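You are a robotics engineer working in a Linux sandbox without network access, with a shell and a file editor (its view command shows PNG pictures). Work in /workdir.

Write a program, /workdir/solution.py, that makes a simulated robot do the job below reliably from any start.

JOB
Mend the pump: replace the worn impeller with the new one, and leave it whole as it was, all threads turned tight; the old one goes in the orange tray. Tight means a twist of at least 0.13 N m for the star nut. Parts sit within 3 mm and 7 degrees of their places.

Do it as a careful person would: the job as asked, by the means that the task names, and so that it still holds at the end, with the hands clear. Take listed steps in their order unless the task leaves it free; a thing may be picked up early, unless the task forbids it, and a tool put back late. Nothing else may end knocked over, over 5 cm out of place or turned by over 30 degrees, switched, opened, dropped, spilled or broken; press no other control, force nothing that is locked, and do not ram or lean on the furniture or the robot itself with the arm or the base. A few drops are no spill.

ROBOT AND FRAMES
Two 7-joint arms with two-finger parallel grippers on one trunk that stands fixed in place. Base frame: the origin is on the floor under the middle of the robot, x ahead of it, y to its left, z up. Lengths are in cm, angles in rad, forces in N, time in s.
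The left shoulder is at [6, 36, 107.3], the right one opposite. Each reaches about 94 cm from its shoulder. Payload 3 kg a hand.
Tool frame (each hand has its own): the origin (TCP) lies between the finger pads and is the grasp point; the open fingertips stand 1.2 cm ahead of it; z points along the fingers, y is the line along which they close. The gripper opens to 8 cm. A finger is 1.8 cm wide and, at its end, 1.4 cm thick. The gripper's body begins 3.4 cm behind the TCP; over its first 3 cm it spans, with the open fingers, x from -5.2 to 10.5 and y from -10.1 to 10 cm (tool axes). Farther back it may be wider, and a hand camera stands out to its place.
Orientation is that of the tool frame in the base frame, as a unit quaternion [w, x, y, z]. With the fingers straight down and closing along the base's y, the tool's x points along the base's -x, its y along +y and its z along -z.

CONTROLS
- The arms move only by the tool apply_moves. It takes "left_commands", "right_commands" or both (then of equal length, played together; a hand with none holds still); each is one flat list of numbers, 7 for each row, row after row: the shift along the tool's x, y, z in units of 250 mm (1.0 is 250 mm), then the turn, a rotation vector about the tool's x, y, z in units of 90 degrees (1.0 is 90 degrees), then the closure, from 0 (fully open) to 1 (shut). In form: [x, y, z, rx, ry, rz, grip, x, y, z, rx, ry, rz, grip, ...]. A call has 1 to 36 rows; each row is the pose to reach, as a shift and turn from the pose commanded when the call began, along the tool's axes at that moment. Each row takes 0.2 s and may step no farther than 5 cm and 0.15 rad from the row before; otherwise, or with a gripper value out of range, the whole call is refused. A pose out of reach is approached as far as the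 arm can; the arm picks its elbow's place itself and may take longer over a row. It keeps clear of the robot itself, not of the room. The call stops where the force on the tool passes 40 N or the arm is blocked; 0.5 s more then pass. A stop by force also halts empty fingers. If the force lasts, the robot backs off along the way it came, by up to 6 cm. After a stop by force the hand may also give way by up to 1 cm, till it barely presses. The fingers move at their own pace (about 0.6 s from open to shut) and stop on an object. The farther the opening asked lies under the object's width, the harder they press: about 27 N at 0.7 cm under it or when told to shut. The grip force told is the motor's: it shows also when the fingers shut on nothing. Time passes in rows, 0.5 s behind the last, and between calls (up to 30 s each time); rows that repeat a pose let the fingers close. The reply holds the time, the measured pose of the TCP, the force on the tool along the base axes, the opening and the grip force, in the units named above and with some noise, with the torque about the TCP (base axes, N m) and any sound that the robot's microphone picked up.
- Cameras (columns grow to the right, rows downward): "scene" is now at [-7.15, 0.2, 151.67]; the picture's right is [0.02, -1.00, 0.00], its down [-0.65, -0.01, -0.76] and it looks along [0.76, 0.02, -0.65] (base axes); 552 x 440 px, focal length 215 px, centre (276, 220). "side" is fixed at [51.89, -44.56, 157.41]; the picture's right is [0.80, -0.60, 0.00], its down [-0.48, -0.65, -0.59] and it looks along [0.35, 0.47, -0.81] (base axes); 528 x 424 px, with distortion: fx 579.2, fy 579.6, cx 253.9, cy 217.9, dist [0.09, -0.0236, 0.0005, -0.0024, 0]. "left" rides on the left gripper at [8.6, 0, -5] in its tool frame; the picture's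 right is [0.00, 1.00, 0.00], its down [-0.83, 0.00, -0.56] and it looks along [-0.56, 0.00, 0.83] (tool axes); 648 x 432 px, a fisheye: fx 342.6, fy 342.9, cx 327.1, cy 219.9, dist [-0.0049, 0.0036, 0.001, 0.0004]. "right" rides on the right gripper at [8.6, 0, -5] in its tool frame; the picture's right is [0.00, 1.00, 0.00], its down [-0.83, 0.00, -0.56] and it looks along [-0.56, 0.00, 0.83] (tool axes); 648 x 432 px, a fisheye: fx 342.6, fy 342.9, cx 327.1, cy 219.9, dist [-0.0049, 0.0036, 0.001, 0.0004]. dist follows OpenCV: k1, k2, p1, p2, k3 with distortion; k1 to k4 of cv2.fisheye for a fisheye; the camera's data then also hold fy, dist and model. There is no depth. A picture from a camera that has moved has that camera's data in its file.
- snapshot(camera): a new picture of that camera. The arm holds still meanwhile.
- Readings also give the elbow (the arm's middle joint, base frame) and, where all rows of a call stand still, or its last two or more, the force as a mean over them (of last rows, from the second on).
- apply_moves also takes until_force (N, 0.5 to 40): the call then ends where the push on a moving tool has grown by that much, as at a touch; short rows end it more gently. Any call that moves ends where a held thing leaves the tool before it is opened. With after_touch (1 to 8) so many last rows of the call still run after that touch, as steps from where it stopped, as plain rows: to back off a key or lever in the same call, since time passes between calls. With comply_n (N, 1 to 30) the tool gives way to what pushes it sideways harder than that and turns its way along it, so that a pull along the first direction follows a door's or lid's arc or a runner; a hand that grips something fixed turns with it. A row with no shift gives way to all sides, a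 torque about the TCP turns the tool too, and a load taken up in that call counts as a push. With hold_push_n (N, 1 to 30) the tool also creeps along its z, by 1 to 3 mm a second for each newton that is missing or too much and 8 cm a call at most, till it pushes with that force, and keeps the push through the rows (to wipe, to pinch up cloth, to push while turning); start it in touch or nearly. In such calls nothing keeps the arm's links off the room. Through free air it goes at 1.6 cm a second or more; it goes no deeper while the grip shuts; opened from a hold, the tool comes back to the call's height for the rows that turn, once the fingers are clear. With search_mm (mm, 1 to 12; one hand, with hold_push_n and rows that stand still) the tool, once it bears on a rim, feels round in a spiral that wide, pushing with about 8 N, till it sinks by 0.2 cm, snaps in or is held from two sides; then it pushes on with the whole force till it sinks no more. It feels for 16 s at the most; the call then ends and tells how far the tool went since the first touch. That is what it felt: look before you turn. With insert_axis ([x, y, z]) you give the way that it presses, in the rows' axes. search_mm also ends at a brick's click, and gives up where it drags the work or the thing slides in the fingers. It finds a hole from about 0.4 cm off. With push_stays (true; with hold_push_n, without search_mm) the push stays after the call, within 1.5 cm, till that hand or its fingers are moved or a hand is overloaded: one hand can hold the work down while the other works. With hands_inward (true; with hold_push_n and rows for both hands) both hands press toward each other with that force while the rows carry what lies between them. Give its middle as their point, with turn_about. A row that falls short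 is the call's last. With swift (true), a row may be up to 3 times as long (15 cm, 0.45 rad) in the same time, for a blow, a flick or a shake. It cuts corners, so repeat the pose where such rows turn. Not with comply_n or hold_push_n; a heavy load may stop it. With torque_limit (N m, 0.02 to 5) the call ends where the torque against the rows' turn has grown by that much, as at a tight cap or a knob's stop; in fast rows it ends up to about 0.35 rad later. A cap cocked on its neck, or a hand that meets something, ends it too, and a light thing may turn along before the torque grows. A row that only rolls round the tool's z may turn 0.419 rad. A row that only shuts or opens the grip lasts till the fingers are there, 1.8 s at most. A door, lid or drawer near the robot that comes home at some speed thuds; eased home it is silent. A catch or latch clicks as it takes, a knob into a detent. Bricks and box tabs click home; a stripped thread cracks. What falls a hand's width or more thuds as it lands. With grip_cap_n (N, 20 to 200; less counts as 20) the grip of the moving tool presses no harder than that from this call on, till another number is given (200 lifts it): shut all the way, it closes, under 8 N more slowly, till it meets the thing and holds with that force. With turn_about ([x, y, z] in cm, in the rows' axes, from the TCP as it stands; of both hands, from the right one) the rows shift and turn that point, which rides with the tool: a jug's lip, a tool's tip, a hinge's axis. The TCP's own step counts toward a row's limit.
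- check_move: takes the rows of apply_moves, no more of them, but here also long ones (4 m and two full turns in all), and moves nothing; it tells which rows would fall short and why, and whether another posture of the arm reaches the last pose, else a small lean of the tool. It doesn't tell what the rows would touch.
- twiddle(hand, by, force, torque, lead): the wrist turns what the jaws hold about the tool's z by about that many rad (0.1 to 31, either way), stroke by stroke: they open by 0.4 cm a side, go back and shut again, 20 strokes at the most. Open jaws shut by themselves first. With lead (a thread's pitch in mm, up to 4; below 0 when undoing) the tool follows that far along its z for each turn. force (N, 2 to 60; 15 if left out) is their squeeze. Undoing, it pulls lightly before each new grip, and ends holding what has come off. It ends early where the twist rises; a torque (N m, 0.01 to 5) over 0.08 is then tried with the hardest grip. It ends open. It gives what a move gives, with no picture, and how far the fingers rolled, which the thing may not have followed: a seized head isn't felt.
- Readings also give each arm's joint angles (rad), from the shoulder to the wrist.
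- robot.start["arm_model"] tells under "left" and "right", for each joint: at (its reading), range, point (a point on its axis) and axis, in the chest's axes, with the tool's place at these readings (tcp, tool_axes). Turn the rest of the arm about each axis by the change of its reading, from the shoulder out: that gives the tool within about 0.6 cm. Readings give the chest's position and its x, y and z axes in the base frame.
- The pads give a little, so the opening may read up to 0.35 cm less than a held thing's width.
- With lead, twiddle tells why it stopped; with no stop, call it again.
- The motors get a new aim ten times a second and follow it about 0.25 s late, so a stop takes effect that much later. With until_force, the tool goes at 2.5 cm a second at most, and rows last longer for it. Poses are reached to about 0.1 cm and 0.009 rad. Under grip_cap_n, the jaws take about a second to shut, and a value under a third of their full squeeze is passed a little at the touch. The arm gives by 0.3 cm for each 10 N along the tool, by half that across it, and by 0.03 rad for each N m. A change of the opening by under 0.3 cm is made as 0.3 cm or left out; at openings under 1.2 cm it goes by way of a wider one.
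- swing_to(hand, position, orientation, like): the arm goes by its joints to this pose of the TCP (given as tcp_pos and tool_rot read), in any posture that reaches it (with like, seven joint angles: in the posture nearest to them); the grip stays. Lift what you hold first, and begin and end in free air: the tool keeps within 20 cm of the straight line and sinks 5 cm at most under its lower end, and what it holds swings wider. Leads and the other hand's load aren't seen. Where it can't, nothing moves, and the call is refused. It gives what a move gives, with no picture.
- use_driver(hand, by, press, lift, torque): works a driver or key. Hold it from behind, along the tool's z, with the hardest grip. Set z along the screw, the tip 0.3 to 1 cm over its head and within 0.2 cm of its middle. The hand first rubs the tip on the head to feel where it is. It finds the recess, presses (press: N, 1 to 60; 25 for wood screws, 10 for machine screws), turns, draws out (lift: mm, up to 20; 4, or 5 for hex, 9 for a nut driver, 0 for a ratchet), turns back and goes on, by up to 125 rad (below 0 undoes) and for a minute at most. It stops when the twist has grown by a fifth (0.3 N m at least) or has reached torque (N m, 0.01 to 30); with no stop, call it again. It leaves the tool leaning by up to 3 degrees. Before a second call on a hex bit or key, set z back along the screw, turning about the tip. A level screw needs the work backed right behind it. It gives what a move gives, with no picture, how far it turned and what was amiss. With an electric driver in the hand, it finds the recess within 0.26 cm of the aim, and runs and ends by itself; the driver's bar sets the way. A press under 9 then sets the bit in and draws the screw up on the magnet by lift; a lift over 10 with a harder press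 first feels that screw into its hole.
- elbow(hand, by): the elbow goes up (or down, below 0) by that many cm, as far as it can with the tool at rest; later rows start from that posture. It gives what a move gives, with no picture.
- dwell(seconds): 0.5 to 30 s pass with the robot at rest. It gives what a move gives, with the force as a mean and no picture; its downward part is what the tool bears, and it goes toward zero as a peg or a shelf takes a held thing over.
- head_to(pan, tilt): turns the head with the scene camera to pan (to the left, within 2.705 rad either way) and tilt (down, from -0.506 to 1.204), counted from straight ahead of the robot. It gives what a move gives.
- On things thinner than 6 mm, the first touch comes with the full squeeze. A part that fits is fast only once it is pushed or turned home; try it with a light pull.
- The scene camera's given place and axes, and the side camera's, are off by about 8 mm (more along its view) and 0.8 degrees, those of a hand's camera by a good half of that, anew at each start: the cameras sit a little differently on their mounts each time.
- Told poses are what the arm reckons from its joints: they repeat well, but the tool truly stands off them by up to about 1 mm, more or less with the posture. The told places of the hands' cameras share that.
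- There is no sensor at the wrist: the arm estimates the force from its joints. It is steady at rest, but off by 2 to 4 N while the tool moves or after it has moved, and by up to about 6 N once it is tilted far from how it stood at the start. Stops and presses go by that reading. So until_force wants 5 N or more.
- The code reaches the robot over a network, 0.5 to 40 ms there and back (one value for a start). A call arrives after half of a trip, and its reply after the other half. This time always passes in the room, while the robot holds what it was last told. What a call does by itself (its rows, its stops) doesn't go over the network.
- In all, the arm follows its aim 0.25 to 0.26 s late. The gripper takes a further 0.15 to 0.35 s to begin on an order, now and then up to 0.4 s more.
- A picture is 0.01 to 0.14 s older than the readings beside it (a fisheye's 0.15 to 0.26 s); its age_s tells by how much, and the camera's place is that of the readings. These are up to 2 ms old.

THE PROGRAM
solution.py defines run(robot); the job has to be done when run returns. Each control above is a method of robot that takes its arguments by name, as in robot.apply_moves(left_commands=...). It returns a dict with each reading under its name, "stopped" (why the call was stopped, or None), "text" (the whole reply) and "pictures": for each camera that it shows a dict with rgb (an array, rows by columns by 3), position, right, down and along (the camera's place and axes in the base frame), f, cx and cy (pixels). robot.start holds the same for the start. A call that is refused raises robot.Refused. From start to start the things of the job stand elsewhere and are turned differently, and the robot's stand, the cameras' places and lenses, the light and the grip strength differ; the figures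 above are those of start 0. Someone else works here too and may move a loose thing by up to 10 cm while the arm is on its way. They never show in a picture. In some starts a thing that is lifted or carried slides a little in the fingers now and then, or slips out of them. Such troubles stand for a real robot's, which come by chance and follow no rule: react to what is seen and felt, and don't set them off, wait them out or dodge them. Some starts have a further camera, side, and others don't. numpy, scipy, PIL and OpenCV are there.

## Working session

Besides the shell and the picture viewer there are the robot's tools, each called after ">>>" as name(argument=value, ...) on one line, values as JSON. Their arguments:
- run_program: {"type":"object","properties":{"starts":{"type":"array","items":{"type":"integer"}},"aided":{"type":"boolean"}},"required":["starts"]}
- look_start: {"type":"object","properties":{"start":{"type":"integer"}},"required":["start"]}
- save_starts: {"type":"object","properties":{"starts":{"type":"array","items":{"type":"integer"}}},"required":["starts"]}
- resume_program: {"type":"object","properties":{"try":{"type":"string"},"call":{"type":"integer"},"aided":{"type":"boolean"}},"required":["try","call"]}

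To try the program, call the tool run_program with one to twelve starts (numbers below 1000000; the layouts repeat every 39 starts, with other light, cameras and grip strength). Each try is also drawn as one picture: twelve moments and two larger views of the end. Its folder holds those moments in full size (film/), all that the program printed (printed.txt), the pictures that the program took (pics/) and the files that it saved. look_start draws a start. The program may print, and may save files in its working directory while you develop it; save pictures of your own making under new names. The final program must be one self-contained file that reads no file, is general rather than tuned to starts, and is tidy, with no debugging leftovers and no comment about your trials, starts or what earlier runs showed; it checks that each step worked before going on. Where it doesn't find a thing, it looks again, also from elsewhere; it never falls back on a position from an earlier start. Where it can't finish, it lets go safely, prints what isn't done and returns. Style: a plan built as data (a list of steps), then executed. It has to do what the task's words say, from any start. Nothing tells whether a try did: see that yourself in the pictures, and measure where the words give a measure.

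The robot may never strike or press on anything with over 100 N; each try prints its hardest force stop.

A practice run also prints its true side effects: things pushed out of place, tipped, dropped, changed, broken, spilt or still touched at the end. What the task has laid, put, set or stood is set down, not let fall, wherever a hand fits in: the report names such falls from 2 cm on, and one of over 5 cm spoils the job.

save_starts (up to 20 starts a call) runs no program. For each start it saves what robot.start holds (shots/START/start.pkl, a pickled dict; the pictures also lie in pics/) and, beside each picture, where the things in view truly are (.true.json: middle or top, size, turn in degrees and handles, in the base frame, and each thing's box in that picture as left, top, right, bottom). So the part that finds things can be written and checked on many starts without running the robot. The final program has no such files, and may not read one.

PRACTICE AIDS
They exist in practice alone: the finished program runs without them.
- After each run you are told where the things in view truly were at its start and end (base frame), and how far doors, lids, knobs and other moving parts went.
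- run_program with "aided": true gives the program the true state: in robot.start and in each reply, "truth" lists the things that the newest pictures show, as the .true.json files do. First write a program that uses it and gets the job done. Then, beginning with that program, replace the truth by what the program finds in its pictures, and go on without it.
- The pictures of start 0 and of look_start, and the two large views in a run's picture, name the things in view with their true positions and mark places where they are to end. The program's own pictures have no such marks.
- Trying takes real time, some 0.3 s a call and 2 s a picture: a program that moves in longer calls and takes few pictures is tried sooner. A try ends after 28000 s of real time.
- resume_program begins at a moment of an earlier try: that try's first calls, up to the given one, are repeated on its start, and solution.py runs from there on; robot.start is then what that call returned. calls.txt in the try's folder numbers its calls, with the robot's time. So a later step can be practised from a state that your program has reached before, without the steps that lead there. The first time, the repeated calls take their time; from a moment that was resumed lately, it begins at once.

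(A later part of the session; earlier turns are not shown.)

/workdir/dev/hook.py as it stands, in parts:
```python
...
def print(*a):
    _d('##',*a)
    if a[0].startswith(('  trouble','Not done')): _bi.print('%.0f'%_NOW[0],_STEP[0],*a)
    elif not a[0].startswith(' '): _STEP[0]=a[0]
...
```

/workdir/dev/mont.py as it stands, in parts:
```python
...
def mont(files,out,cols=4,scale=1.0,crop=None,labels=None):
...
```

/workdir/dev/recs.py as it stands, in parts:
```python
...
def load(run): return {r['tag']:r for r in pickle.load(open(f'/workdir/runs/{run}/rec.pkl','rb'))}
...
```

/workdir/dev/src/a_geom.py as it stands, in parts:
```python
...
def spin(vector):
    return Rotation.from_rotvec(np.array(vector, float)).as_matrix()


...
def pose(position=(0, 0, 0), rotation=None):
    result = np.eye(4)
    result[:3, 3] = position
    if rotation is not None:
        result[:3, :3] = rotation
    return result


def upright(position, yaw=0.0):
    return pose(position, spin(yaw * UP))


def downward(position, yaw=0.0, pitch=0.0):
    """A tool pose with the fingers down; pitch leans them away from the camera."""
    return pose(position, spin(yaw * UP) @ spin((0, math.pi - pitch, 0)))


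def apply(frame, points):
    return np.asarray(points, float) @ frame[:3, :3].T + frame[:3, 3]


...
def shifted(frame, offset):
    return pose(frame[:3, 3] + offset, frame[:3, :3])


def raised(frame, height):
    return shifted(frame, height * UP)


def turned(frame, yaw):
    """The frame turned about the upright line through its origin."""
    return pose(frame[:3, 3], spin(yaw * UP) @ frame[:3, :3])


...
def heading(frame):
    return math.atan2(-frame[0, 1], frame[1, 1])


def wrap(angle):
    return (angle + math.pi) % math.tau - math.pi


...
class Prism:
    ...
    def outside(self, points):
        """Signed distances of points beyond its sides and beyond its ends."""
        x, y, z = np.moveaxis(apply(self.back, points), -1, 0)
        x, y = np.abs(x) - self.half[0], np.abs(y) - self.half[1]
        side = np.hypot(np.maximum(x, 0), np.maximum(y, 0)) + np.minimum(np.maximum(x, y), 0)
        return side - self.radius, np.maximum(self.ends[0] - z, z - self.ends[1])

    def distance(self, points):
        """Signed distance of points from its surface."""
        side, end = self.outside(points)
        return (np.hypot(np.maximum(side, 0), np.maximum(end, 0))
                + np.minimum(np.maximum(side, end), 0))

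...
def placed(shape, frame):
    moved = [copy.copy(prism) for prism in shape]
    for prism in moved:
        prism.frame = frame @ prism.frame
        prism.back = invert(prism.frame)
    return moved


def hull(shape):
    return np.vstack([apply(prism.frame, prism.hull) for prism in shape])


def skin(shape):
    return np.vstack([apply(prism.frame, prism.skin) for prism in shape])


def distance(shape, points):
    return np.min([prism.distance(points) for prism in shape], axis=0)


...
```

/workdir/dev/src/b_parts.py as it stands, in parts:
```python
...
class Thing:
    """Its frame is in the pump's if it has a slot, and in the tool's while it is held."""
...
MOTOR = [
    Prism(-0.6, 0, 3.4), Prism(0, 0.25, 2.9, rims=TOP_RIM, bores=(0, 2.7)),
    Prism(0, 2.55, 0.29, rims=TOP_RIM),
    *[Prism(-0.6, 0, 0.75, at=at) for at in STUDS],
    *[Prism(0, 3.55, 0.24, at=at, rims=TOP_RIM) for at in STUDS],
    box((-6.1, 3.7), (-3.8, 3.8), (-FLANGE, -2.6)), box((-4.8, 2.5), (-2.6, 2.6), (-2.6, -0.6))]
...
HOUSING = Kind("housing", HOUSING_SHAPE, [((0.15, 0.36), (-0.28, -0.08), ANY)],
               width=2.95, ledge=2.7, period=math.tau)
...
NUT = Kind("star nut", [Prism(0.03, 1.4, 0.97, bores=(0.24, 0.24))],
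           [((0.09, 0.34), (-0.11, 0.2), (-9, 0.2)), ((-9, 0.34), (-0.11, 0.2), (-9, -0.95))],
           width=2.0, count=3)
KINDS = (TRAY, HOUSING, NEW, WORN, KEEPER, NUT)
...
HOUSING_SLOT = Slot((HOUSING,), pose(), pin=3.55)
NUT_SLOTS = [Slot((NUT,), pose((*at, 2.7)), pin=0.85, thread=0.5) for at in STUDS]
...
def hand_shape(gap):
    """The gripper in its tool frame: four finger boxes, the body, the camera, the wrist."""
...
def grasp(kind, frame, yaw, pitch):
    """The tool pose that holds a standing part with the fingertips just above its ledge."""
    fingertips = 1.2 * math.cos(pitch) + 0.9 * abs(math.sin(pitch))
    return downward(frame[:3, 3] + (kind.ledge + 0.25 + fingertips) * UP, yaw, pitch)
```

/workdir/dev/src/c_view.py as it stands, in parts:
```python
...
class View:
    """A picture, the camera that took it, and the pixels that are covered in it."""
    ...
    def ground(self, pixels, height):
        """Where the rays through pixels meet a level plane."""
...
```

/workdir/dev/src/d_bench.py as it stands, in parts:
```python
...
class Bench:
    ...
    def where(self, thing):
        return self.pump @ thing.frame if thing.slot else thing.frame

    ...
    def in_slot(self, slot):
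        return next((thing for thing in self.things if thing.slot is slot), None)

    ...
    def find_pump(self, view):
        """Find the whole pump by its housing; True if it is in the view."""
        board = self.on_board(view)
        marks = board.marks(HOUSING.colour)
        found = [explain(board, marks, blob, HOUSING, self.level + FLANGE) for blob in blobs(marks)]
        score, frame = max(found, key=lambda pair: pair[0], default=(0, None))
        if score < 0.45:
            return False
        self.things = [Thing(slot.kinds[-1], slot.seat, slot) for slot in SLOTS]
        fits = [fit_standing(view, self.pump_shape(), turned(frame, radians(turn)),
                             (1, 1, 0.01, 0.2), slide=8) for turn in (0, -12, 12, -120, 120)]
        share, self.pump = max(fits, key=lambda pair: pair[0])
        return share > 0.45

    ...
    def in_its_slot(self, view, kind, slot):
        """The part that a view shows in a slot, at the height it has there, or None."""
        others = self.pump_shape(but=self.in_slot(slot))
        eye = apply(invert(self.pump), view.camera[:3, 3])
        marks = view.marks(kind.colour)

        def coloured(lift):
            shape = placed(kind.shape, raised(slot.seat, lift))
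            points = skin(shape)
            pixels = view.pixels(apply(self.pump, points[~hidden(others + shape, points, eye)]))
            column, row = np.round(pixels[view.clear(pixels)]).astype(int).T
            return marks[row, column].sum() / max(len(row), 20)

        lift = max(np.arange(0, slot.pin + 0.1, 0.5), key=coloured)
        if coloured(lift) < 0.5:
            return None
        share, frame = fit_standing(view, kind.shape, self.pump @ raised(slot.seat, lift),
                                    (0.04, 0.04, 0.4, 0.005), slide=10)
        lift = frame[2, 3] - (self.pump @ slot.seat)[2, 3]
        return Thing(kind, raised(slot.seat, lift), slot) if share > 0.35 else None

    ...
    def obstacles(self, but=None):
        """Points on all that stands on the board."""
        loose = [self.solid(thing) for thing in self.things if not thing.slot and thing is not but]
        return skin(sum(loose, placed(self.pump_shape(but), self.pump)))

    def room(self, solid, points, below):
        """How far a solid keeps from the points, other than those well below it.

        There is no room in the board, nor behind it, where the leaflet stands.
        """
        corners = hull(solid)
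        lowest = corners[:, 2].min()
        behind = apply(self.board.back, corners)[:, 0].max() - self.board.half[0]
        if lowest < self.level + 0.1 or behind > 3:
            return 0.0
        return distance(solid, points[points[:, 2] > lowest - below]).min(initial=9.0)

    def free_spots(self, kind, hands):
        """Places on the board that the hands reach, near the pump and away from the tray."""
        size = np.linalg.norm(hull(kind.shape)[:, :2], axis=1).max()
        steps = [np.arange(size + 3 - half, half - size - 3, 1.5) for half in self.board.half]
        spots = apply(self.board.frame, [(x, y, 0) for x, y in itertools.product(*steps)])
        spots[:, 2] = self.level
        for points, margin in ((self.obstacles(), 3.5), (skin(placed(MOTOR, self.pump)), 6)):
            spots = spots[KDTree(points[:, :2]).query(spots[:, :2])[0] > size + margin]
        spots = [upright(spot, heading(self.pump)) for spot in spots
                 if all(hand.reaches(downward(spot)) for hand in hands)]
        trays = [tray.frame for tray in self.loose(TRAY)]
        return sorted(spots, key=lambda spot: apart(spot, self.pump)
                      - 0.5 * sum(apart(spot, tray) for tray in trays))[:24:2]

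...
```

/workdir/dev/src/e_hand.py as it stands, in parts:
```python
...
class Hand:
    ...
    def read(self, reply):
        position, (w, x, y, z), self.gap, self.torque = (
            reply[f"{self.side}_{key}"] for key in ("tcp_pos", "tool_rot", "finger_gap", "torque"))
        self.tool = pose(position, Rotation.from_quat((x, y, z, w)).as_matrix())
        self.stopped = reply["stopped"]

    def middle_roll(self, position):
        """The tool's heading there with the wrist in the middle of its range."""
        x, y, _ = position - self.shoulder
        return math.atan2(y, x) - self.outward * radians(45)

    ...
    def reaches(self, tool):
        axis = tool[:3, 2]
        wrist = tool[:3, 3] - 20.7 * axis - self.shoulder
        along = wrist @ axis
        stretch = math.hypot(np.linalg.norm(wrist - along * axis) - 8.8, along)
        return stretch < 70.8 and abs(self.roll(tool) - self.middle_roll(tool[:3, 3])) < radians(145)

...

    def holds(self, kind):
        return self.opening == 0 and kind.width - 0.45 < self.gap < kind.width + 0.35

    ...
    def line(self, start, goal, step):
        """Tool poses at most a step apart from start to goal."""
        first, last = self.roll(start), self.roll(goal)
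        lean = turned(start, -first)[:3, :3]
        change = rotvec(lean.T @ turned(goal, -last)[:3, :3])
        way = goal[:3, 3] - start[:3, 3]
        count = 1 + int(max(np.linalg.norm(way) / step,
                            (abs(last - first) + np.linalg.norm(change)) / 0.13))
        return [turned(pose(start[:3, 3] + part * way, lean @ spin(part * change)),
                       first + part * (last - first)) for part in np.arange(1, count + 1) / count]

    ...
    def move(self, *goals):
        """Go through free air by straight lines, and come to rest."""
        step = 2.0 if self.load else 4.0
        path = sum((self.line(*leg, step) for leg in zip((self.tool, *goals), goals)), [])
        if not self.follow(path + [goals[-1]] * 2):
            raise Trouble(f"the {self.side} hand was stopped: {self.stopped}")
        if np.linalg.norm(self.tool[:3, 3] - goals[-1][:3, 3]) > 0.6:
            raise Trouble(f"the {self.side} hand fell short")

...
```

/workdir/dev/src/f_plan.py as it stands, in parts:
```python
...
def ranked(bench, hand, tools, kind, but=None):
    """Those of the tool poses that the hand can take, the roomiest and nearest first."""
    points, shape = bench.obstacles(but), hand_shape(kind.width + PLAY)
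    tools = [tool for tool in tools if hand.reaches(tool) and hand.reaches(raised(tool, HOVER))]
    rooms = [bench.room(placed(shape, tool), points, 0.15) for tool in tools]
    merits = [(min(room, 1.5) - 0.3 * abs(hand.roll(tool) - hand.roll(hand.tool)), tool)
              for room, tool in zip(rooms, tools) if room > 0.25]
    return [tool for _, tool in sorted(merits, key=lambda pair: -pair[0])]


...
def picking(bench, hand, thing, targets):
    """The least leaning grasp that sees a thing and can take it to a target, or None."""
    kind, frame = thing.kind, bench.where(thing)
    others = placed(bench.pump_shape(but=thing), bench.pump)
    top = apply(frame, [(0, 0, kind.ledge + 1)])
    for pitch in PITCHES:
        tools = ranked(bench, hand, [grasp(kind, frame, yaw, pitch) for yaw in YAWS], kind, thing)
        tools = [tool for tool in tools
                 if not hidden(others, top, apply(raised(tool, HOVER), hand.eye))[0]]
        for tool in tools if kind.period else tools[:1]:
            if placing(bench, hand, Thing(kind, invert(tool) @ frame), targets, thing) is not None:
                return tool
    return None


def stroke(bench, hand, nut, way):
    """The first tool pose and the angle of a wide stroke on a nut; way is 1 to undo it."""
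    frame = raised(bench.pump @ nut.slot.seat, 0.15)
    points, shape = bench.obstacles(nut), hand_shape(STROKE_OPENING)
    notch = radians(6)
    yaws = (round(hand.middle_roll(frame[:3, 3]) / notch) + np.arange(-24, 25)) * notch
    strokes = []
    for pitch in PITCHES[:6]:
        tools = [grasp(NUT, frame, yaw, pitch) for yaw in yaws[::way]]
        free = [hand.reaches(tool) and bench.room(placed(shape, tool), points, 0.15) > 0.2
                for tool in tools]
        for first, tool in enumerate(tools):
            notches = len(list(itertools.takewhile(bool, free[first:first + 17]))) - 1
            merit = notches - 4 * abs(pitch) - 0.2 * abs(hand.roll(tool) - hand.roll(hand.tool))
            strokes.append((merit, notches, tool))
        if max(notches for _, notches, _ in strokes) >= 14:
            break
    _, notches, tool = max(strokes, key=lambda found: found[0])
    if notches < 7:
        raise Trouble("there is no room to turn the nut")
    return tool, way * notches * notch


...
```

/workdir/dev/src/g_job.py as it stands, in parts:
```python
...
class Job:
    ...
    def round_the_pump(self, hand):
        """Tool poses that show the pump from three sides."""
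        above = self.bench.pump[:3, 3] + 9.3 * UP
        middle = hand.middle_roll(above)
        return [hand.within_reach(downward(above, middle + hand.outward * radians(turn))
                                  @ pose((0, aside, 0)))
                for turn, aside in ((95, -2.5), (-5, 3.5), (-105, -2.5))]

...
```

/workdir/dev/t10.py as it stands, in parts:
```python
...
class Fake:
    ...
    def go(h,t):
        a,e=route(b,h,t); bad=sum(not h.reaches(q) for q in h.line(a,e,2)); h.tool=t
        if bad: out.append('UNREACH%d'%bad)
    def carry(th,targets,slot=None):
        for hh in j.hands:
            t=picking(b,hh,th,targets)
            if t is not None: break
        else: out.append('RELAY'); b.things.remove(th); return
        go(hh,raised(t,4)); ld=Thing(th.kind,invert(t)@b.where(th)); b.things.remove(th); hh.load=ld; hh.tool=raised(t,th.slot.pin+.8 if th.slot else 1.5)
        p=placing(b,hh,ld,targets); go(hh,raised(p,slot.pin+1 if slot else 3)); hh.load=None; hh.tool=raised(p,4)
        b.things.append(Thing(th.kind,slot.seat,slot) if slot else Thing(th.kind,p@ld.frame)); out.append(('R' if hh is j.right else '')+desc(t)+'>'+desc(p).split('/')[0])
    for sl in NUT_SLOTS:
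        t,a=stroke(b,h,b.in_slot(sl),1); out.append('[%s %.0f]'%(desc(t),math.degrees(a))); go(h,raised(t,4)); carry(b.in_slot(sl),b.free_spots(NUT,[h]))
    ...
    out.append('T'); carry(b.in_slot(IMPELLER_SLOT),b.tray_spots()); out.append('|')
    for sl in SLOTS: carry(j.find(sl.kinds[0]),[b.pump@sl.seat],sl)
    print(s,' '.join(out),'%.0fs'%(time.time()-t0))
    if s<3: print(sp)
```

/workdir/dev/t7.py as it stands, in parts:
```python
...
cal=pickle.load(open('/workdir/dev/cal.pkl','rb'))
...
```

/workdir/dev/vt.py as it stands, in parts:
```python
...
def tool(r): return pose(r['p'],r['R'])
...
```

View /workdir/dev/v.png

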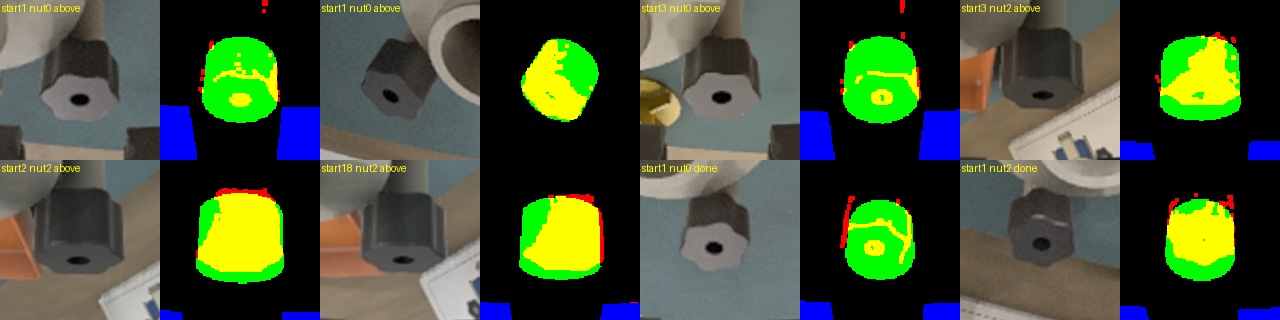

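```bash
cd /workdir; python3 - <<'EOF'
s=open('/workdir/dev/src/b_parts.py').read()
s=s.replace('''           [((0.09, 0.34), (-0.11, 0.2), (-9, 0.2)), ((-9, 0.34), (-0.11, 0.2), (-9, -0.95))],
           width=2.0, count=3)''','''           [((0.09, 0.32), (-0.09, 0.2), (-9, 0.9)), ((0.09, 0.4), (-0.2, 0.2), (-9, -0.6)),
            ((-9, 0.4), (-0.2, 0.2), (-9, -0.95))], width=2.0, count=3)''')
open('/workdir/dev/src/b_parts.py','w').write(s)
s=open('/workdir/dev/src/d_bench.py').read()
s=s.replace("for turn in (0, -12, 12, -120, 120)]","for turn in (0, -120, 120)]").replace("return share > 0.45","return share > 0.35")
s=s.replace("return Thing(kind, raised(slot.seat, lift), slot) if share > 0.35 else None","return Thing(kind, raised(slot.seat, lift), slot) if share > 0.25 else None")
open('/workdir/dev/src/d_bench.py','w').write(s)
EOF
python3 dev/t7.py 012_start1 012_start2 012_start3 012_start15 012_start18 014_start1 2>&1 | tail; python3 dev/t11.py | tail -7 | grep -oE "^[0-9_a-z]+|[a-z0-9]+ [a-z]+ P[^|]*(MISS|FALSE)[^|]*"; sed -i 's/^    for sl in SLOTS: carry(j.find/    for sl in SLOTS if "RELAY" not in out else []: carry(j.find/' dev/t10.py; python3 dev/t10.py 0 1 3
```

```text
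012_start1 n 44 s/pic 0.65 found 80 err [0.17 0.74 1.06]
012_start2 n 44 s/pic 0.62 found 83 err [0.2  0.57 1.07]
012_start3 n 44 s/pic 0.55 found 84 err [0.22 0.43 0.63]
012_start15 n 44 s/pic 0.49 found 91 err [0.18 0.35 0.52]
012_start18 n 44 s/pic 0.50 found 78 err [0.2  0.42 0.65]
014_start1 nut2 tight FALSE worn impeller [72.9 28.7 75.1]
014_start1 n 22 s/pic 0.32 found 48 err [0.1  0.29 1.09]
012_start1
012_start2
012_start3
nut0 above P0.68(4,-4) 3:-4/0.65 4:MISS[] 5:-1/0.47 
nut2 above P0.47(-4,22) 4:ok- 5:MISS[] 
012_start15
012_start18
nut0 above P0.69(5,1) 3:-7/0.59 4:MISS[] 5:-2/0.54 
013_start1
014_start1
nut1 above P0.90(1,7) 3:MISS[] 4:ok- 
nut2 above P0.00(0,0) 4:MISS[] 5:ok- 
0 [-168/0 96] -150/0>-110 [-108/0 96] -80/0>-80 [-48/27 84] -20/11>-20 RELAY -20/0>-20 T RELAY | 3s
[[4, -20], [-6, 12], [-12, 9], [-1, 18], [-10, 14]]Traceback (most recent call last):
  File "/workdir/dev/t10.py", line 26, in <module>
    t,a=stroke(b,h,b.in_slot(sl),1); out.append('[%s %.0f]'%(desc(t),math.degrees(a))); go(h,raised(t,4)); carry(b.in_slot(sl),b.free_spots(NUT,[h]))
                                                                                                           ~~~~~^^^^^^^^^^^^^^^^^^^^^^^^^^^^^^^^^^^^^
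  File "/workdir/dev/t10.py", line 23, in carry
    p=placing(b,hh,ld,targets); go(hh,raised(p,slot.pin+1 if slot else 3)); hh.load=None; hh.tool=raised(p,4)
                                ~~^^^^^^^^^^^^^^^^^^^^^^^^^^^^^^^^^^^^^^^^
  File "/workdir/dev/t10.py", line 15, in go
    a,e=route(b,h,t); bad=sum(not h.reaches(q) for q in h.line(a,e,2)); h.tool=t
        ~~~~~^^^^^^^
  File "main", line 915, in route
Trouble: there is no way past the things on the board
```

```bash
cd /workdir; wc -l dev/src/*; cat > dev/t12.py <<'EOF'
exec(open('/workdir/dev/t7.py').read().split("if __name__")[0])
R=load('012_start1'); M,P=cal['012_start1']
v=View(R['over']['pic'],M); print(v.ground([[189,261],[466,268]],74.0)-P[:3,3], v.ground([[189,261],[466,268]],75.0)-P[:3,3])
ims=[R[t]['pic']['rgb'] for t in ('y-70','open-80')]
st=pickle.load(open('/workdir/shots/0/start.pkl','rb'))
for s in range(39):
    st=pickle.load(open(f'/workdir/shots/{s}/start.pkl','rb'))
    if 'side' in st['pictures'] and len(ims)<6: ims.append(st['pictures']['side']['rgb']); print(s,st['pictures']['side']['position'])
mont(ims,'dev/v.png',3,0.8)
EOF
python3 dev/t12.py
```

```text
  198 dev/src/a_geom.py
  106 dev/src/b_parts.py
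  244 dev/src/c_view.py
  173 dev/src/d_bench.py
  117 dev/src/e_hand.py
   79 dev/src/f_plan.py
  435 dev/src/g_job.py
 1352 total
[[ 18.8514637  -20.92685038  -5.69956656]
 [ 19.9484816   21.72176241  -5.69956656]] [[ 17.97100332 -20.35230519  -4.69956656]
 [ 19.03855257  21.15065883  -4.69956656]]
0 [ 51.89 -44.56 157.41]
1 [ 59.33  63.34 154.69]
2 [112.07  53.76 149.79]
3 [ 57.52 -36.91 161.24]
```

View /workdir/dev/v.png

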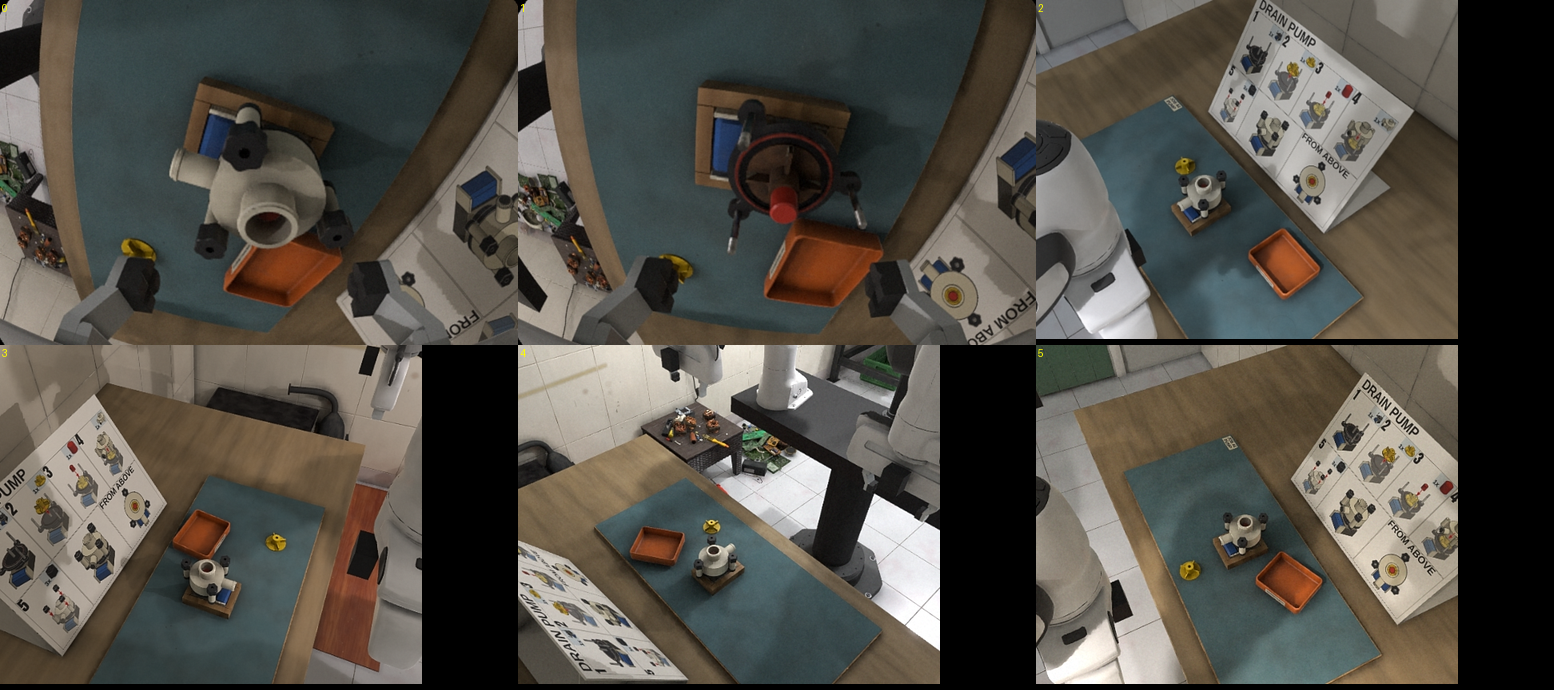

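```bash
cd /workdir; python3 - <<'EOF'
s=open('/workdir/dev/src/d_bench.py').read()
s=s.replace("or behind > 3:","or behind > 6:")
open('/workdir/dev/src/d_bench.py','w').write(s)
s=open('/workdir/dev/src/f_plan.py').read()
s=s.replace("top = apply(frame, [(0, 0, kind.ledge + 1)])","top = apply(frame, [(0, 0, kind.ledge + 1.6)])")
open('/workdir/dev/src/f_plan.py','w').write(s)
EOF
cat > dev/t13.py <<'EOF'
src2=open('/workdir/dev/t10.py').read()
exec(src2[:src2.index("    for sl in NUT_SLOTS:")])
b.things=[t for t in b.things if t.kind is not NUT]
th=b.in_slot(HOUSING_SLOT); pts=b.obstacles(th)
for p in (0,11,22):
    t=grasp(HOUSING,b.where(th),0,radians(p)); sh=placed(hand_shape(3.85),t)
    print(p,h.reaches(t),b.room(sh,pts,.15),[round(float(q.distance(pts).min()),2) for q in sh])
print(len(b.free_spots(HOUSING,[h])))
EOF
python3 dev/t13.py 0
```

```text
0 True 1.2384503037177388 [1.24, 1.24, 2.01, 2.01, 4.0, 7.6, 4.5, 6.88, 13.6]
11 True 1.2384503037177397 [1.24, 1.24, 1.85, 1.85, 3.67, 7.23, 5.25, 6.57, 13.23]
22 True 1.238450303717738 [1.24, 1.24, 1.64, 1.64, 3.25, 6.8, 5.49, 6.26, 12.8]
6
```

```bash
cd /workdir; timeout 570 python3 dev/t10.py 0 1 2 3 5 12 17 18 21 23 25 26 33
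```

```text
0 [-168/0 96] -150/0>-110 [-108/0 96] -80/0>-80 [-48/27 84] -20/11>-20 RELAY -20/0>-20 T R-0/11>-0 | 4s
[[4, -20], [-6, 12], [-12, 9], [-1, 18], [-10, 14]]
1 [-168/0 96] -150/0>-130 [-108/0 96] -80/0>-80 [-60/0 96] -30/0>-70 -0/0>-0 -0/0>-0 T -0/11>-20 | -20/0>-0 -0/0>-0 -0/0>-0 50/0>50 30/0>-30 -30/0>-30 7s
[[-1, 12], [-9, 10], [5, 12], [-7, 21], [-14, 5]]
2 [-168/0 96] -150/0>-130 [-108/0 96] -80/0>-80 [-60/0 96] -30/0>-70 -0/0>-0 -0/0>-0 T 60/22>-20 | -20/0>-0 -0/0>-0 -0/0>-0 50/0>50 30/0>-30 -30/0>-30 7s
[[-1, 12], [-7, 12], [5, 12], [-2, 23], [-12, 7]]
3 [-168/0 96] -150/0>-130 [-108/0 96] -80/0>-80 [-48/27 84] -10/22>-10 -0/11>-0 -0/11>-0 T -120/-33>150 | -140/11>-60 -80/11>-80 -80/11>-80 -80/0>-100 -100/0>-80 -80/22>-10 8s
5 [-168/0 96] -150/0>-130 [-108/0 96] -80/0>-80 [-54/11 96] -20/11>-20 -0/0>-0 -0/0>10 T 60/22>-20 | -20/0>-0 10/0>10 10/0>10 50/0>50 80/0>90 30/11>20 7s
12 [-168/0 96] -150/0>-130 [-108/0 96] -80/0>-80 [-48/27 84] -10/22>-10 -0/11>-0 -0/11>-0 T RELAY | 2s
17 [-168/0 96] -150/0>-130 [-108/0 96] -80/0>-80 [-48/27 84] -10/22>-10 -0/11>-0 -0/11>-0 T UNREACH5 -120/-33>160 | UNREACH5 -140/11>-60 -50/11>-50 -50/11>-50 -50/0>-100 -100/0>-80 -70/22>-10 7s
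18 [-168/0 96] -150/0>-130 [-108/0 96] -80/0>-80 [-48/27 84] -20/11>-20 -0/0>-0 -0/0>10 T R-0/11>0 | -10/27>-60 -60/0>-60 -60/0>-60 -60/0>-100 -100/0>-80 -80/11>-20 6s
21 [-168/0 96] -150/0>-130 [-108/0 96] -80/0>-80 [-48/27 84] -20/11>-20 -0/0>-0 -0/0>-0 T UNREACH7 -120/-33>150 | 150/0>180 -180/0>-180 -180/0>-180 -130/0>-130 -110/0>-80 -80/11>-20 5s
23 [-168/0 96] -150/0>-120 [-108/0 96] -80/0>-80 [-48/22 96] -20/11>-20 -0/0>-0 -0/0>-0 T UNREACH3 -110/-33>170 | UNREACH18 -60/11>-60 -90/0>-90 -90/0>-90 -90/0>-100 -100/0>-80 -70/11>-20 6s
25 [-168/0 96] -150/0>-130 [-108/0 96] -80/0>-80 [-48/27 84] -10/22>-10 RELAY -10/11>-10 T RELAY | 2s
26 [-168/0 96] -150/0>-130 [-108/0 96] -80/0>-80 [-48/27 84] -20/11>-20 -0/0>-0 -0/0>-0 T R-0/11>-0 | -30/11>-0 -0/0>-0 -0/0>-0 50/0>50 70/0>-30 -30/11>-20 5s
33 [-168/0 96] -150/0>-130 [-108/0 96] -80/0>-80 [-48/22 96] -20/11>-20 -0/0>-0 -0/0>-0 T 60/22>-20 | -20/0>-0 -0/0>-0 -0/0>-0 -50/0>-100 -100/0>-80 -80/11>-20 5s
```

```bash
cd /workdir; python3 - <<'EOF'
s=open('/workdir/dev/src/d_bench.py').read()
a=s.index("        size = np.linalg.norm(hull(kind.shape)"); b=s.index("        trays = [tray.frame")
s=s[:a]+'''        steps = [np.arange(-half, half, 1.5) for half in self.board.half]
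        spots = apply(self.board.frame, [(x, y, 0) for x, y in itertools.product(*steps)])
        spots[:, 2] = self.level
        facing = upright((0, 0, 0), heading(self.pump))
        feet = spots[:, None] + hull(placed(kind.shape, facing))[::5]
        free = self.board.outside(feet)[0].max(axis=1) < -2.5
        for points, margin in ((self.obstacles(), 3), (skin(placed(MOTOR, self.pump)), 5.5)):
            gaps, _ = KDTree(points[:, :2]).query(feet[..., :2], distance_upper_bound=margin)
            free &= gaps.min(axis=1) > margin
        spots = [shifted(facing, spot) for spot in spots[free]
                 if all(hand.reaches(downward(spot)) for hand in hands)]
'''+s[b:]
open('/workdir/dev/src/d_bench.py','w').write(s)
s=open('/workdir/dev/src/e_hand.py').read()
a=s.index("    def middle_roll(self"); b=s.index("    def holds(self")
s=s[:a]+'''    def bearing(self, frame):
        """The heading from the shoulder to a pose."""
        x, y, _ = frame[:3, 3] - self.shoulder
        return math.atan2(y, x)

    def middle_roll(self, frame):
        """The tool's heading there with the wrist in the middle of its range."""
        return self.bearing(frame) - self.outward * radians(45)

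    def roll(self, tool):
        """The tool's heading, counted the way the wrist can go."""
        middle = self.middle_roll(tool)
        return middle + wrap(heading(tool) - middle)

    def overreach(self, tool):
        """How much too far the wrist would be from the shoulder."""
        axis = tool[:3, 2]
        wrist = tool[:3, 3] - 20.7 * axis - self.shoulder
        along = wrist @ axis
        return math.hypot(np.linalg.norm(wrist - along * axis) - 8.8, along) - 70.8

    def reaches(self, tool):
        return (self.overreach(tool) < 0
                and abs(self.roll(tool) - self.middle_roll(tool)) < radians(145))

    def within_reach(self, tool):
        """The pose, drawn toward the shoulder as far as it has to be."""
        bearing = self.bearing(tool)
        excess = max(self.overreach(tool) - 0.3, 0)
        return shifted(tool, -excess * np.array([math.cos(bearing), math.sin(bearing), 0]))

'''+s[b:]
s=s.replace('''        return [turned(pose(start[:3, 3] + part * way, lean @ spin(part * change)),
                       first + part * (last - first)) for part in np.arange(1, count + 1) / count]''','''        return [self.within_reach(turned(pose(start[:3, 3] + part * way, lean @ spin(part * change)),
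                                         first + part * (last - first)))
                for part in np.arange(1, count + 1) / count]''')
s=s.replace("step = 2.0 if self.load else 4.0","step = 2.0 if self.load else 3.5")
open('/workdir/dev/src/e_hand.py','w').write(s)
s=open('/workdir/dev/src/f_plan.py').read()
s=s.replace('''    merits = [(min(room, 1.5) - 0.3 * abs(hand.roll(tool) - hand.roll(hand.tool)), tool)
              for room''','''    merits = [(min(room, 1.2) - 0.25 * abs(hand.roll(tool) - hand.bearing(tool))
               - 0.15 * abs(hand.roll(tool) - hand.roll(hand.tool)), tool)
              for room''').replace("the roomiest and nearest first","the roomiest and easiest first").replace("hand.middle_roll(frame[:3, 3])","hand.middle_roll(frame)")
open('/workdir/dev/src/f_plan.py','w').write(s)
s=open('/workdir/dev/src/g_job.py').read()
s=s.replace("middle = hand.middle_roll(above)","middle = hand.middle_roll(self.bench.pump)")
open('/workdir/dev/src/g_job.py','w').write(s)
s=open('/workdir/dev/t10.py').read()
s=s.replace("else: out.append('RELAY'); b.things.remove(th); return","else:\n            out.append('relay'); sp=b.free_spots(th.kind,j.hands)\n            if not sp or not th.slot: out.append('RELAY'); b.things.remove(th); return\n            carry(th,sp); return carry(b.things[-1],targets,slot)")
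s=s.replace("bad=sum(not h.reaches(q) for","bad=sum(h.overreach(q)>0.7 for").replace("    if s<3: print(sp)","    if s in(0,25): print(sp)")
open('/workdir/dev/t10.py','w').write(s)
EOF
(timeout 570 python3 dev/t10.py $(seq 0 19) > /tmp/a.txt 2>&1 &  timeout 570 python3 dev/t10.py $(seq 20 38) > /tmp/b.txt 2>&1; wait); cat /tmp/a.txt /tmp/b.txt | sed -e 's/\[-168\/0 96\] [^ ]* \[-108\/0 96\] [^ ]*//'
```

```text
0 [-168/0 96] -100/0>-40 [-96/0 96] -30/0>-30 [-48/27 84] -20/11>-30 -0/0>-0 -20/0>-20 T R-0/11>10 | -0/0>-0 -20/0>-20 -10/0>-10 -40/0>30 -20/0>-30 -20/11>-20 10s
[[-4, 11], [-10, 9], [-5, 15], [2, 21], [-13, 5]]
1 [-168/0 96] -100/0>-50 [-96/0 96] -30/0>-70 [-60/0 96] -20/0>-10 -0/0>-0 -10/0>-10 T -0/11>-20 | -30/0>0 -10/0>-10 -0/0>-0 -40/0>30 30/0>-30 -10/0>-10 9s
2 [-168/0 96] -100/0>-60 [-96/0 96] -30/0>-20 [-36/0 96] -20/0>20 -0/0>-0 -20/0>-20 T -60/22>-20 | -20/0>-0 -10/0>-20 -10/0>-10 -50/0>30 20/0>-30 -20/0>-20 8s
3 [-168/0 96] -100/0>-60 [-96/0 96] -30/0>-20 [-48/27 84] -10/22>-10 -0/11>-0 -20/11>-10 T -120/-33>150 | -30/11>-0 -10/11>-20 -10/11>-10 -50/0>30 -20/0>-30 -20/22>-10 10s
4 [-168/0 96] -100/0>-50 [-96/0 96] -30/0>-70 [-60/0 96] -20/0>-20 -0/0>-0 -20/0>-20 T -60/22>-30 | -30/0>0 -20/0>-20 -10/0>-10 -40/0>30 30/0>-30 -20/0>-20 8s
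5 [-168/0 96] -100/0>-60 [-96/0 96] -30/0>-20 [-54/11 96] -10/11>-10 -0/0>-0 -10/0>-10 T -60/22>-20 | -20/0>-0 -10/0>-10 -0/0>-0 -50/0>30 -20/0>-30 -10/11>-10 8s
6 [-168/0 96] -100/0>-60 [-96/0 96] -30/0>-20 [-36/0 96] -20/0>20 -0/0>-0 -20/0>-20 T -60/22>-30 | -10/0>-0 -10/0>-20 -10/0>-10 -50/0>30 20/0>-30 -20/0>-20 9s
7 [-168/0 96] -100/0>-60 [-96/0 96] -30/0>-20 [-36/0 96] -20/0>20 -0/0>-0 -20/0>-20 T -60/22>-30 | 10/0>0 -10/0>-20 -10/0>-10 -50/0>30 20/0>-30 -20/0>-20 7s
8 [-168/0 96] -100/0>-60 [-96/0 96] -30/0>-20 [-36/0 96] -20/0>20 -0/0>-0 -20/0>-20 T -60/22>-30 | -30/0>0 -10/0>-20 -10/0>-10 -50/0>30 20/0>-30 -20/0>-20 7s
9 [-168/0 96] -100/0>-50 [-96/0 96] -30/0>-70 [-60/0 96] -20/0>-10 -0/0>-0 -10/0>-10 T -0/11>-30 | -30/0>0 -10/0>-10 -0/0>-0 -40/0>30 30/0>-30 -10/0>-10 6s
10 [-168/0 96] -100/0>-50 [-96/0 96] -30/0>-70 [-60/0 96] -20/0>-20 -0/0>-0 -20/0>-20 T -60/22>-20 | -30/0>0 -20/0>-20 -10/0>-10 -40/0>30 30/0>-30 -20/0>-20 6s
11 [-168/0 96] -100/0>-80 [-96/0 96] -30/0>-20 [-54/11 96] -20/11>-30 -0/0>-0 -20/0>-20 T R-0/11>10 | -20/0>-0 -20/0>-20 -10/0>-10 -70/0>-100 -20/0>-30 -20/11>-20 7s
12 [-168/0 96] -100/0>-60 [-96/0 96] -30/0>-20 [-48/27 84] -10/22>-10 -0/11>-0 -20/11>-20 T relay RELAY | 3s
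13 [-168/0 96] -100/0>-60 [-96/0 96] -30/0>-20 [-36/0 96] -20/0>20 -0/0>-0 -20/0>-20 T -0/11>-30 | -30/0>0 -10/0>-20 -10/0>-10 -50/0>30 20/0>-30 -20/0>-20 6s
14 [-168/0 96] -100/0>-60 [-96/0 96] -30/0>-20 [-54/11 96] -20/11>-70 -0/0>-0 -20/0>-20 T R-0/11>10 | -30/0>0 -20/0>-20 -10/0>-10 -50/0>-100 -80/0>-30 -20/11>-20 6s
15 [-168/0 96] -100/0>-60 [-96/0 96] -30/0>-20 [-36/0 96] -20/0>20 -0/0>-0 -10/0>-10 T -0/11>-20 | -20/0>-0 -10/0>-10 -0/0>-0 -50/0>30 20/0>-30 -20/0>-20 5s
16 [-168/0 96] -100/0>-60 [-96/0 96] -30/0>-20 [-36/0 96] -20/0>20 -0/0>-0 -20/0>-20 T -50/27>-40 | -60/0>0 -10/0>-20 -10/0>-10 -50/0>30 20/0>-30 -20/0>-20 5s
17 [-168/0 96] -100/0>-50 [-96/0 96] -30/0>-10 [-48/27 84] -10/22>-10 -0/11>-0 -20/11>-20 T -120/-33>160 | -40/11>0 -20/11>-20 -10/11>-10 -40/0>30 -10/0>-30 -20/22>-10 8s
18 [-168/0 96] -100/0>-50 [-96/0 96] -30/0>-70 [-48/27 84] -20/11>-20 -0/0>-0 -20/0>-20 T R-0/11>10 | -40/27>-50 -30/0>-30 -20/0>-20 -40/0>30 30/0>-30 -20/11>-20 8s
19 [-168/0 96] -100/0>-60 [-96/0 96] -30/0>-20 [-36/0 96] -20/0>20 -0/0>-0 -20/0>-20 T -0/11>-30 | -30/0>0 -10/0>-20 -10/0>-10 -50/0>30 20/0>-30 -20/0>-20 6s
20 [-168/0 96] -100/0>-60 [-96/0 96] -30/0>-20 [-36/0 96] -20/0>20 -0/0>-0 -20/0>-20 T -60/22>-30 | -30/0>0 -10/0>-20 -10/0>-10 -50/0>30 20/0>-30 -20/0>-20 8s
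21 [-168/0 96] -100/0>-60 [-96/0 96] -30/0>-20 [-48/27 84] -20/11>-40 -0/0>-0 -20/0>-50 T -120/-33>150 | -40/0>-0 10/0>-20 -20/0>-20 -50/0>-100 -20/0>-30 -50/11>-20 7s
22 [-168/0 96] -100/0>-50 [-96/0 96] -30/0>-70 [-54/11 96] -20/11>-20 -0/0>-0 -20/0>-20 T -110/-33>170 | -50/11>-0 -20/0>-20 -10/0>-10 -40/0>30 30/0>-30 -20/11>-20 8s
23 [-168/0 96] -100/0>-50 [-96/0 96] -30/0>-10 [-48/22 96] -20/11>-20 -0/0>-0 -10/0>-20 T -110/-33>170 | -50/11>-0 -20/0>-20 -0/0>-0 -40/0>30 -10/0>-30 -20/11>-20 6s
24 [-168/0 96] -100/0>-60 [-96/0 96] -30/0>-20 [-36/0 96] -20/0>20 -0/0>-0 -20/0>-20 T -50/27>-40 | -30/0>0 -10/0>-20 -10/0>-10 -50/0>30 20/0>-30 -20/0>-20 8s
25 [-168/0 96] -100/0>-60 [-96/0 96] -30/0>-20 [-48/27 84] -10/22>-30 -0/11>-0 -20/11>-40 T relay -0/11>-0 R20/22>20 | -30/11>-0 10/11>-20 -10/11>-10 -50/0>30 -20/0>-30 -10/22>-10 11s
[[-1, 11], [-7, 11], [-2, 15], [-8, 20], [-11, 8]]
26 [-168/0 96] -100/0>-60 [-96/0 96] -30/0>-20 [-48/27 84] -20/11>-40 -0/0>-0 -20/0>-50 T R-0/11>10 | -40/11>0 10/0>-20 -20/0>-20 -50/0>-100 -20/0>-30 -50/11>-20 8s
27 [-168/0 96] -100/0>-60 [-96/0 96] -30/0>-20 [-48/22 96] -20/11>-10 -0/0>-0 -10/0>-10 T -50/27>-30 | -30/0>0 -10/0>-10 -0/0>-0 -50/0>30 -20/0>-30 -10/11>-10 9s
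28 [-168/0 96] -100/0>-70 [-96/0 96] -30/0>-30 [-48/27 84] -20/11>-20 -0/0>-0 -20/0>-20 T R-0/11>10 | -20/0>-0 -20/0>-20 -10/0>-10 -60/0>-100 -30/0>-30 -20/11>-20 7s
29 [-168/0 96] -100/0>-60 [-96/0 96] -30/0>-20 [-36/0 96] -20/0>20 -0/0>-0 -20/0>-20 T -50/27>-40 | -40/0>-0 -10/0>-20 -10/0>-10 -50/0>30 20/0>-30 -20/0>-20 8s
30 [-168/0 96] -100/0>-20 [-96/0 96] -30/0>-30 [-48/27 84] -20/11>-20 -0/0>-0 -20/0>10 T R-0/11>10 | -60/0>0 10/0>-20 -20/0>-20 -20/0>30 -20/0>-30 -20/11>-20 6s
31 [-168/0 96] -100/0>-50 [-96/0 96] -30/0>-10 [-36/0 96] -20/0>30 -0/0>-0 -10/0>-10 T -60/22>0 | -30/0>0 -10/0>-10 -0/0>-0 -40/0>30 30/0>-30 -10/0>-10 6s
32 [-168/0 96] -100/0>-50 [-96/0 96] -30/0>-70 [-60/0 96] -20/0>-20 -0/0>-0 -20/0>-20 T -60/22>-20 | -0/0>-0 -20/0>-20 -10/0>-10 -40/0>30 30/0>-30 -20/0>-20 6s
33 [-168/0 96] -100/0>-60 [-96/0 96] -30/0>-20 [-48/22 96] -20/11>-30 -0/0>-0 -10/0>10 T -60/22>-30 | -30/0>0 10/0>-10 -0/0>-0 -50/0>30 -20/0>-30 -20/11>-20 6s
34 [-168/0 96] -100/0>-60 [-96/0 96] -30/0>-20 [-36/0 96] -20/0>20 -0/0>-0 -20/0>-20 T -60/22>-30 | -30/0>0 -10/0>-20 -10/0>-10 -50/0>30 20/0>-30 -20/0>-20 5s
35 [-168/0 96] -100/0>-60 [-96/0 96] -30/0>-20 [-48/27 84] -20/11>-40 -0/0>-0 -20/0>-50 T R-0/11>10 | -60/0>0 10/0>-20 -20/0>-20 -50/0>-100 -20/0>-30 -50/11>-20 5s
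36 [-168/0 96] -100/0>-60 [-96/0 96] -30/0>20 [-54/11 96] -20/11>-30 -0/0>-0 -20/0>-20 T R-0/11>10 | -20/0>-0 -20/0>-20 -10/0>-10 -50/0>30 10/0>-30 -20/11>-20 6s
37 [-168/0 96] -100/0>-60 [-96/0 96] -30/0>-20 [-54/11 96] -20/11>-60 -0/0>-0 -20/0>-20 T R-0/11>10 | -30/0>0 -20/0>-20 -10/0>-10 -50/0>-100 -20/0>-30 -60/11>-20 6s
38 [-168/0 96] -100/0>-60 [-96/0 96] -30/0>-20 [-36/0 96] -10/0>20 -0/0>-0 -10/0>-10 T -0/11>-20 | -40/0>-0 -0/0>-10 -0/0>-0 -50/0>30 20/0>-30 -20/0>-10 6s
```

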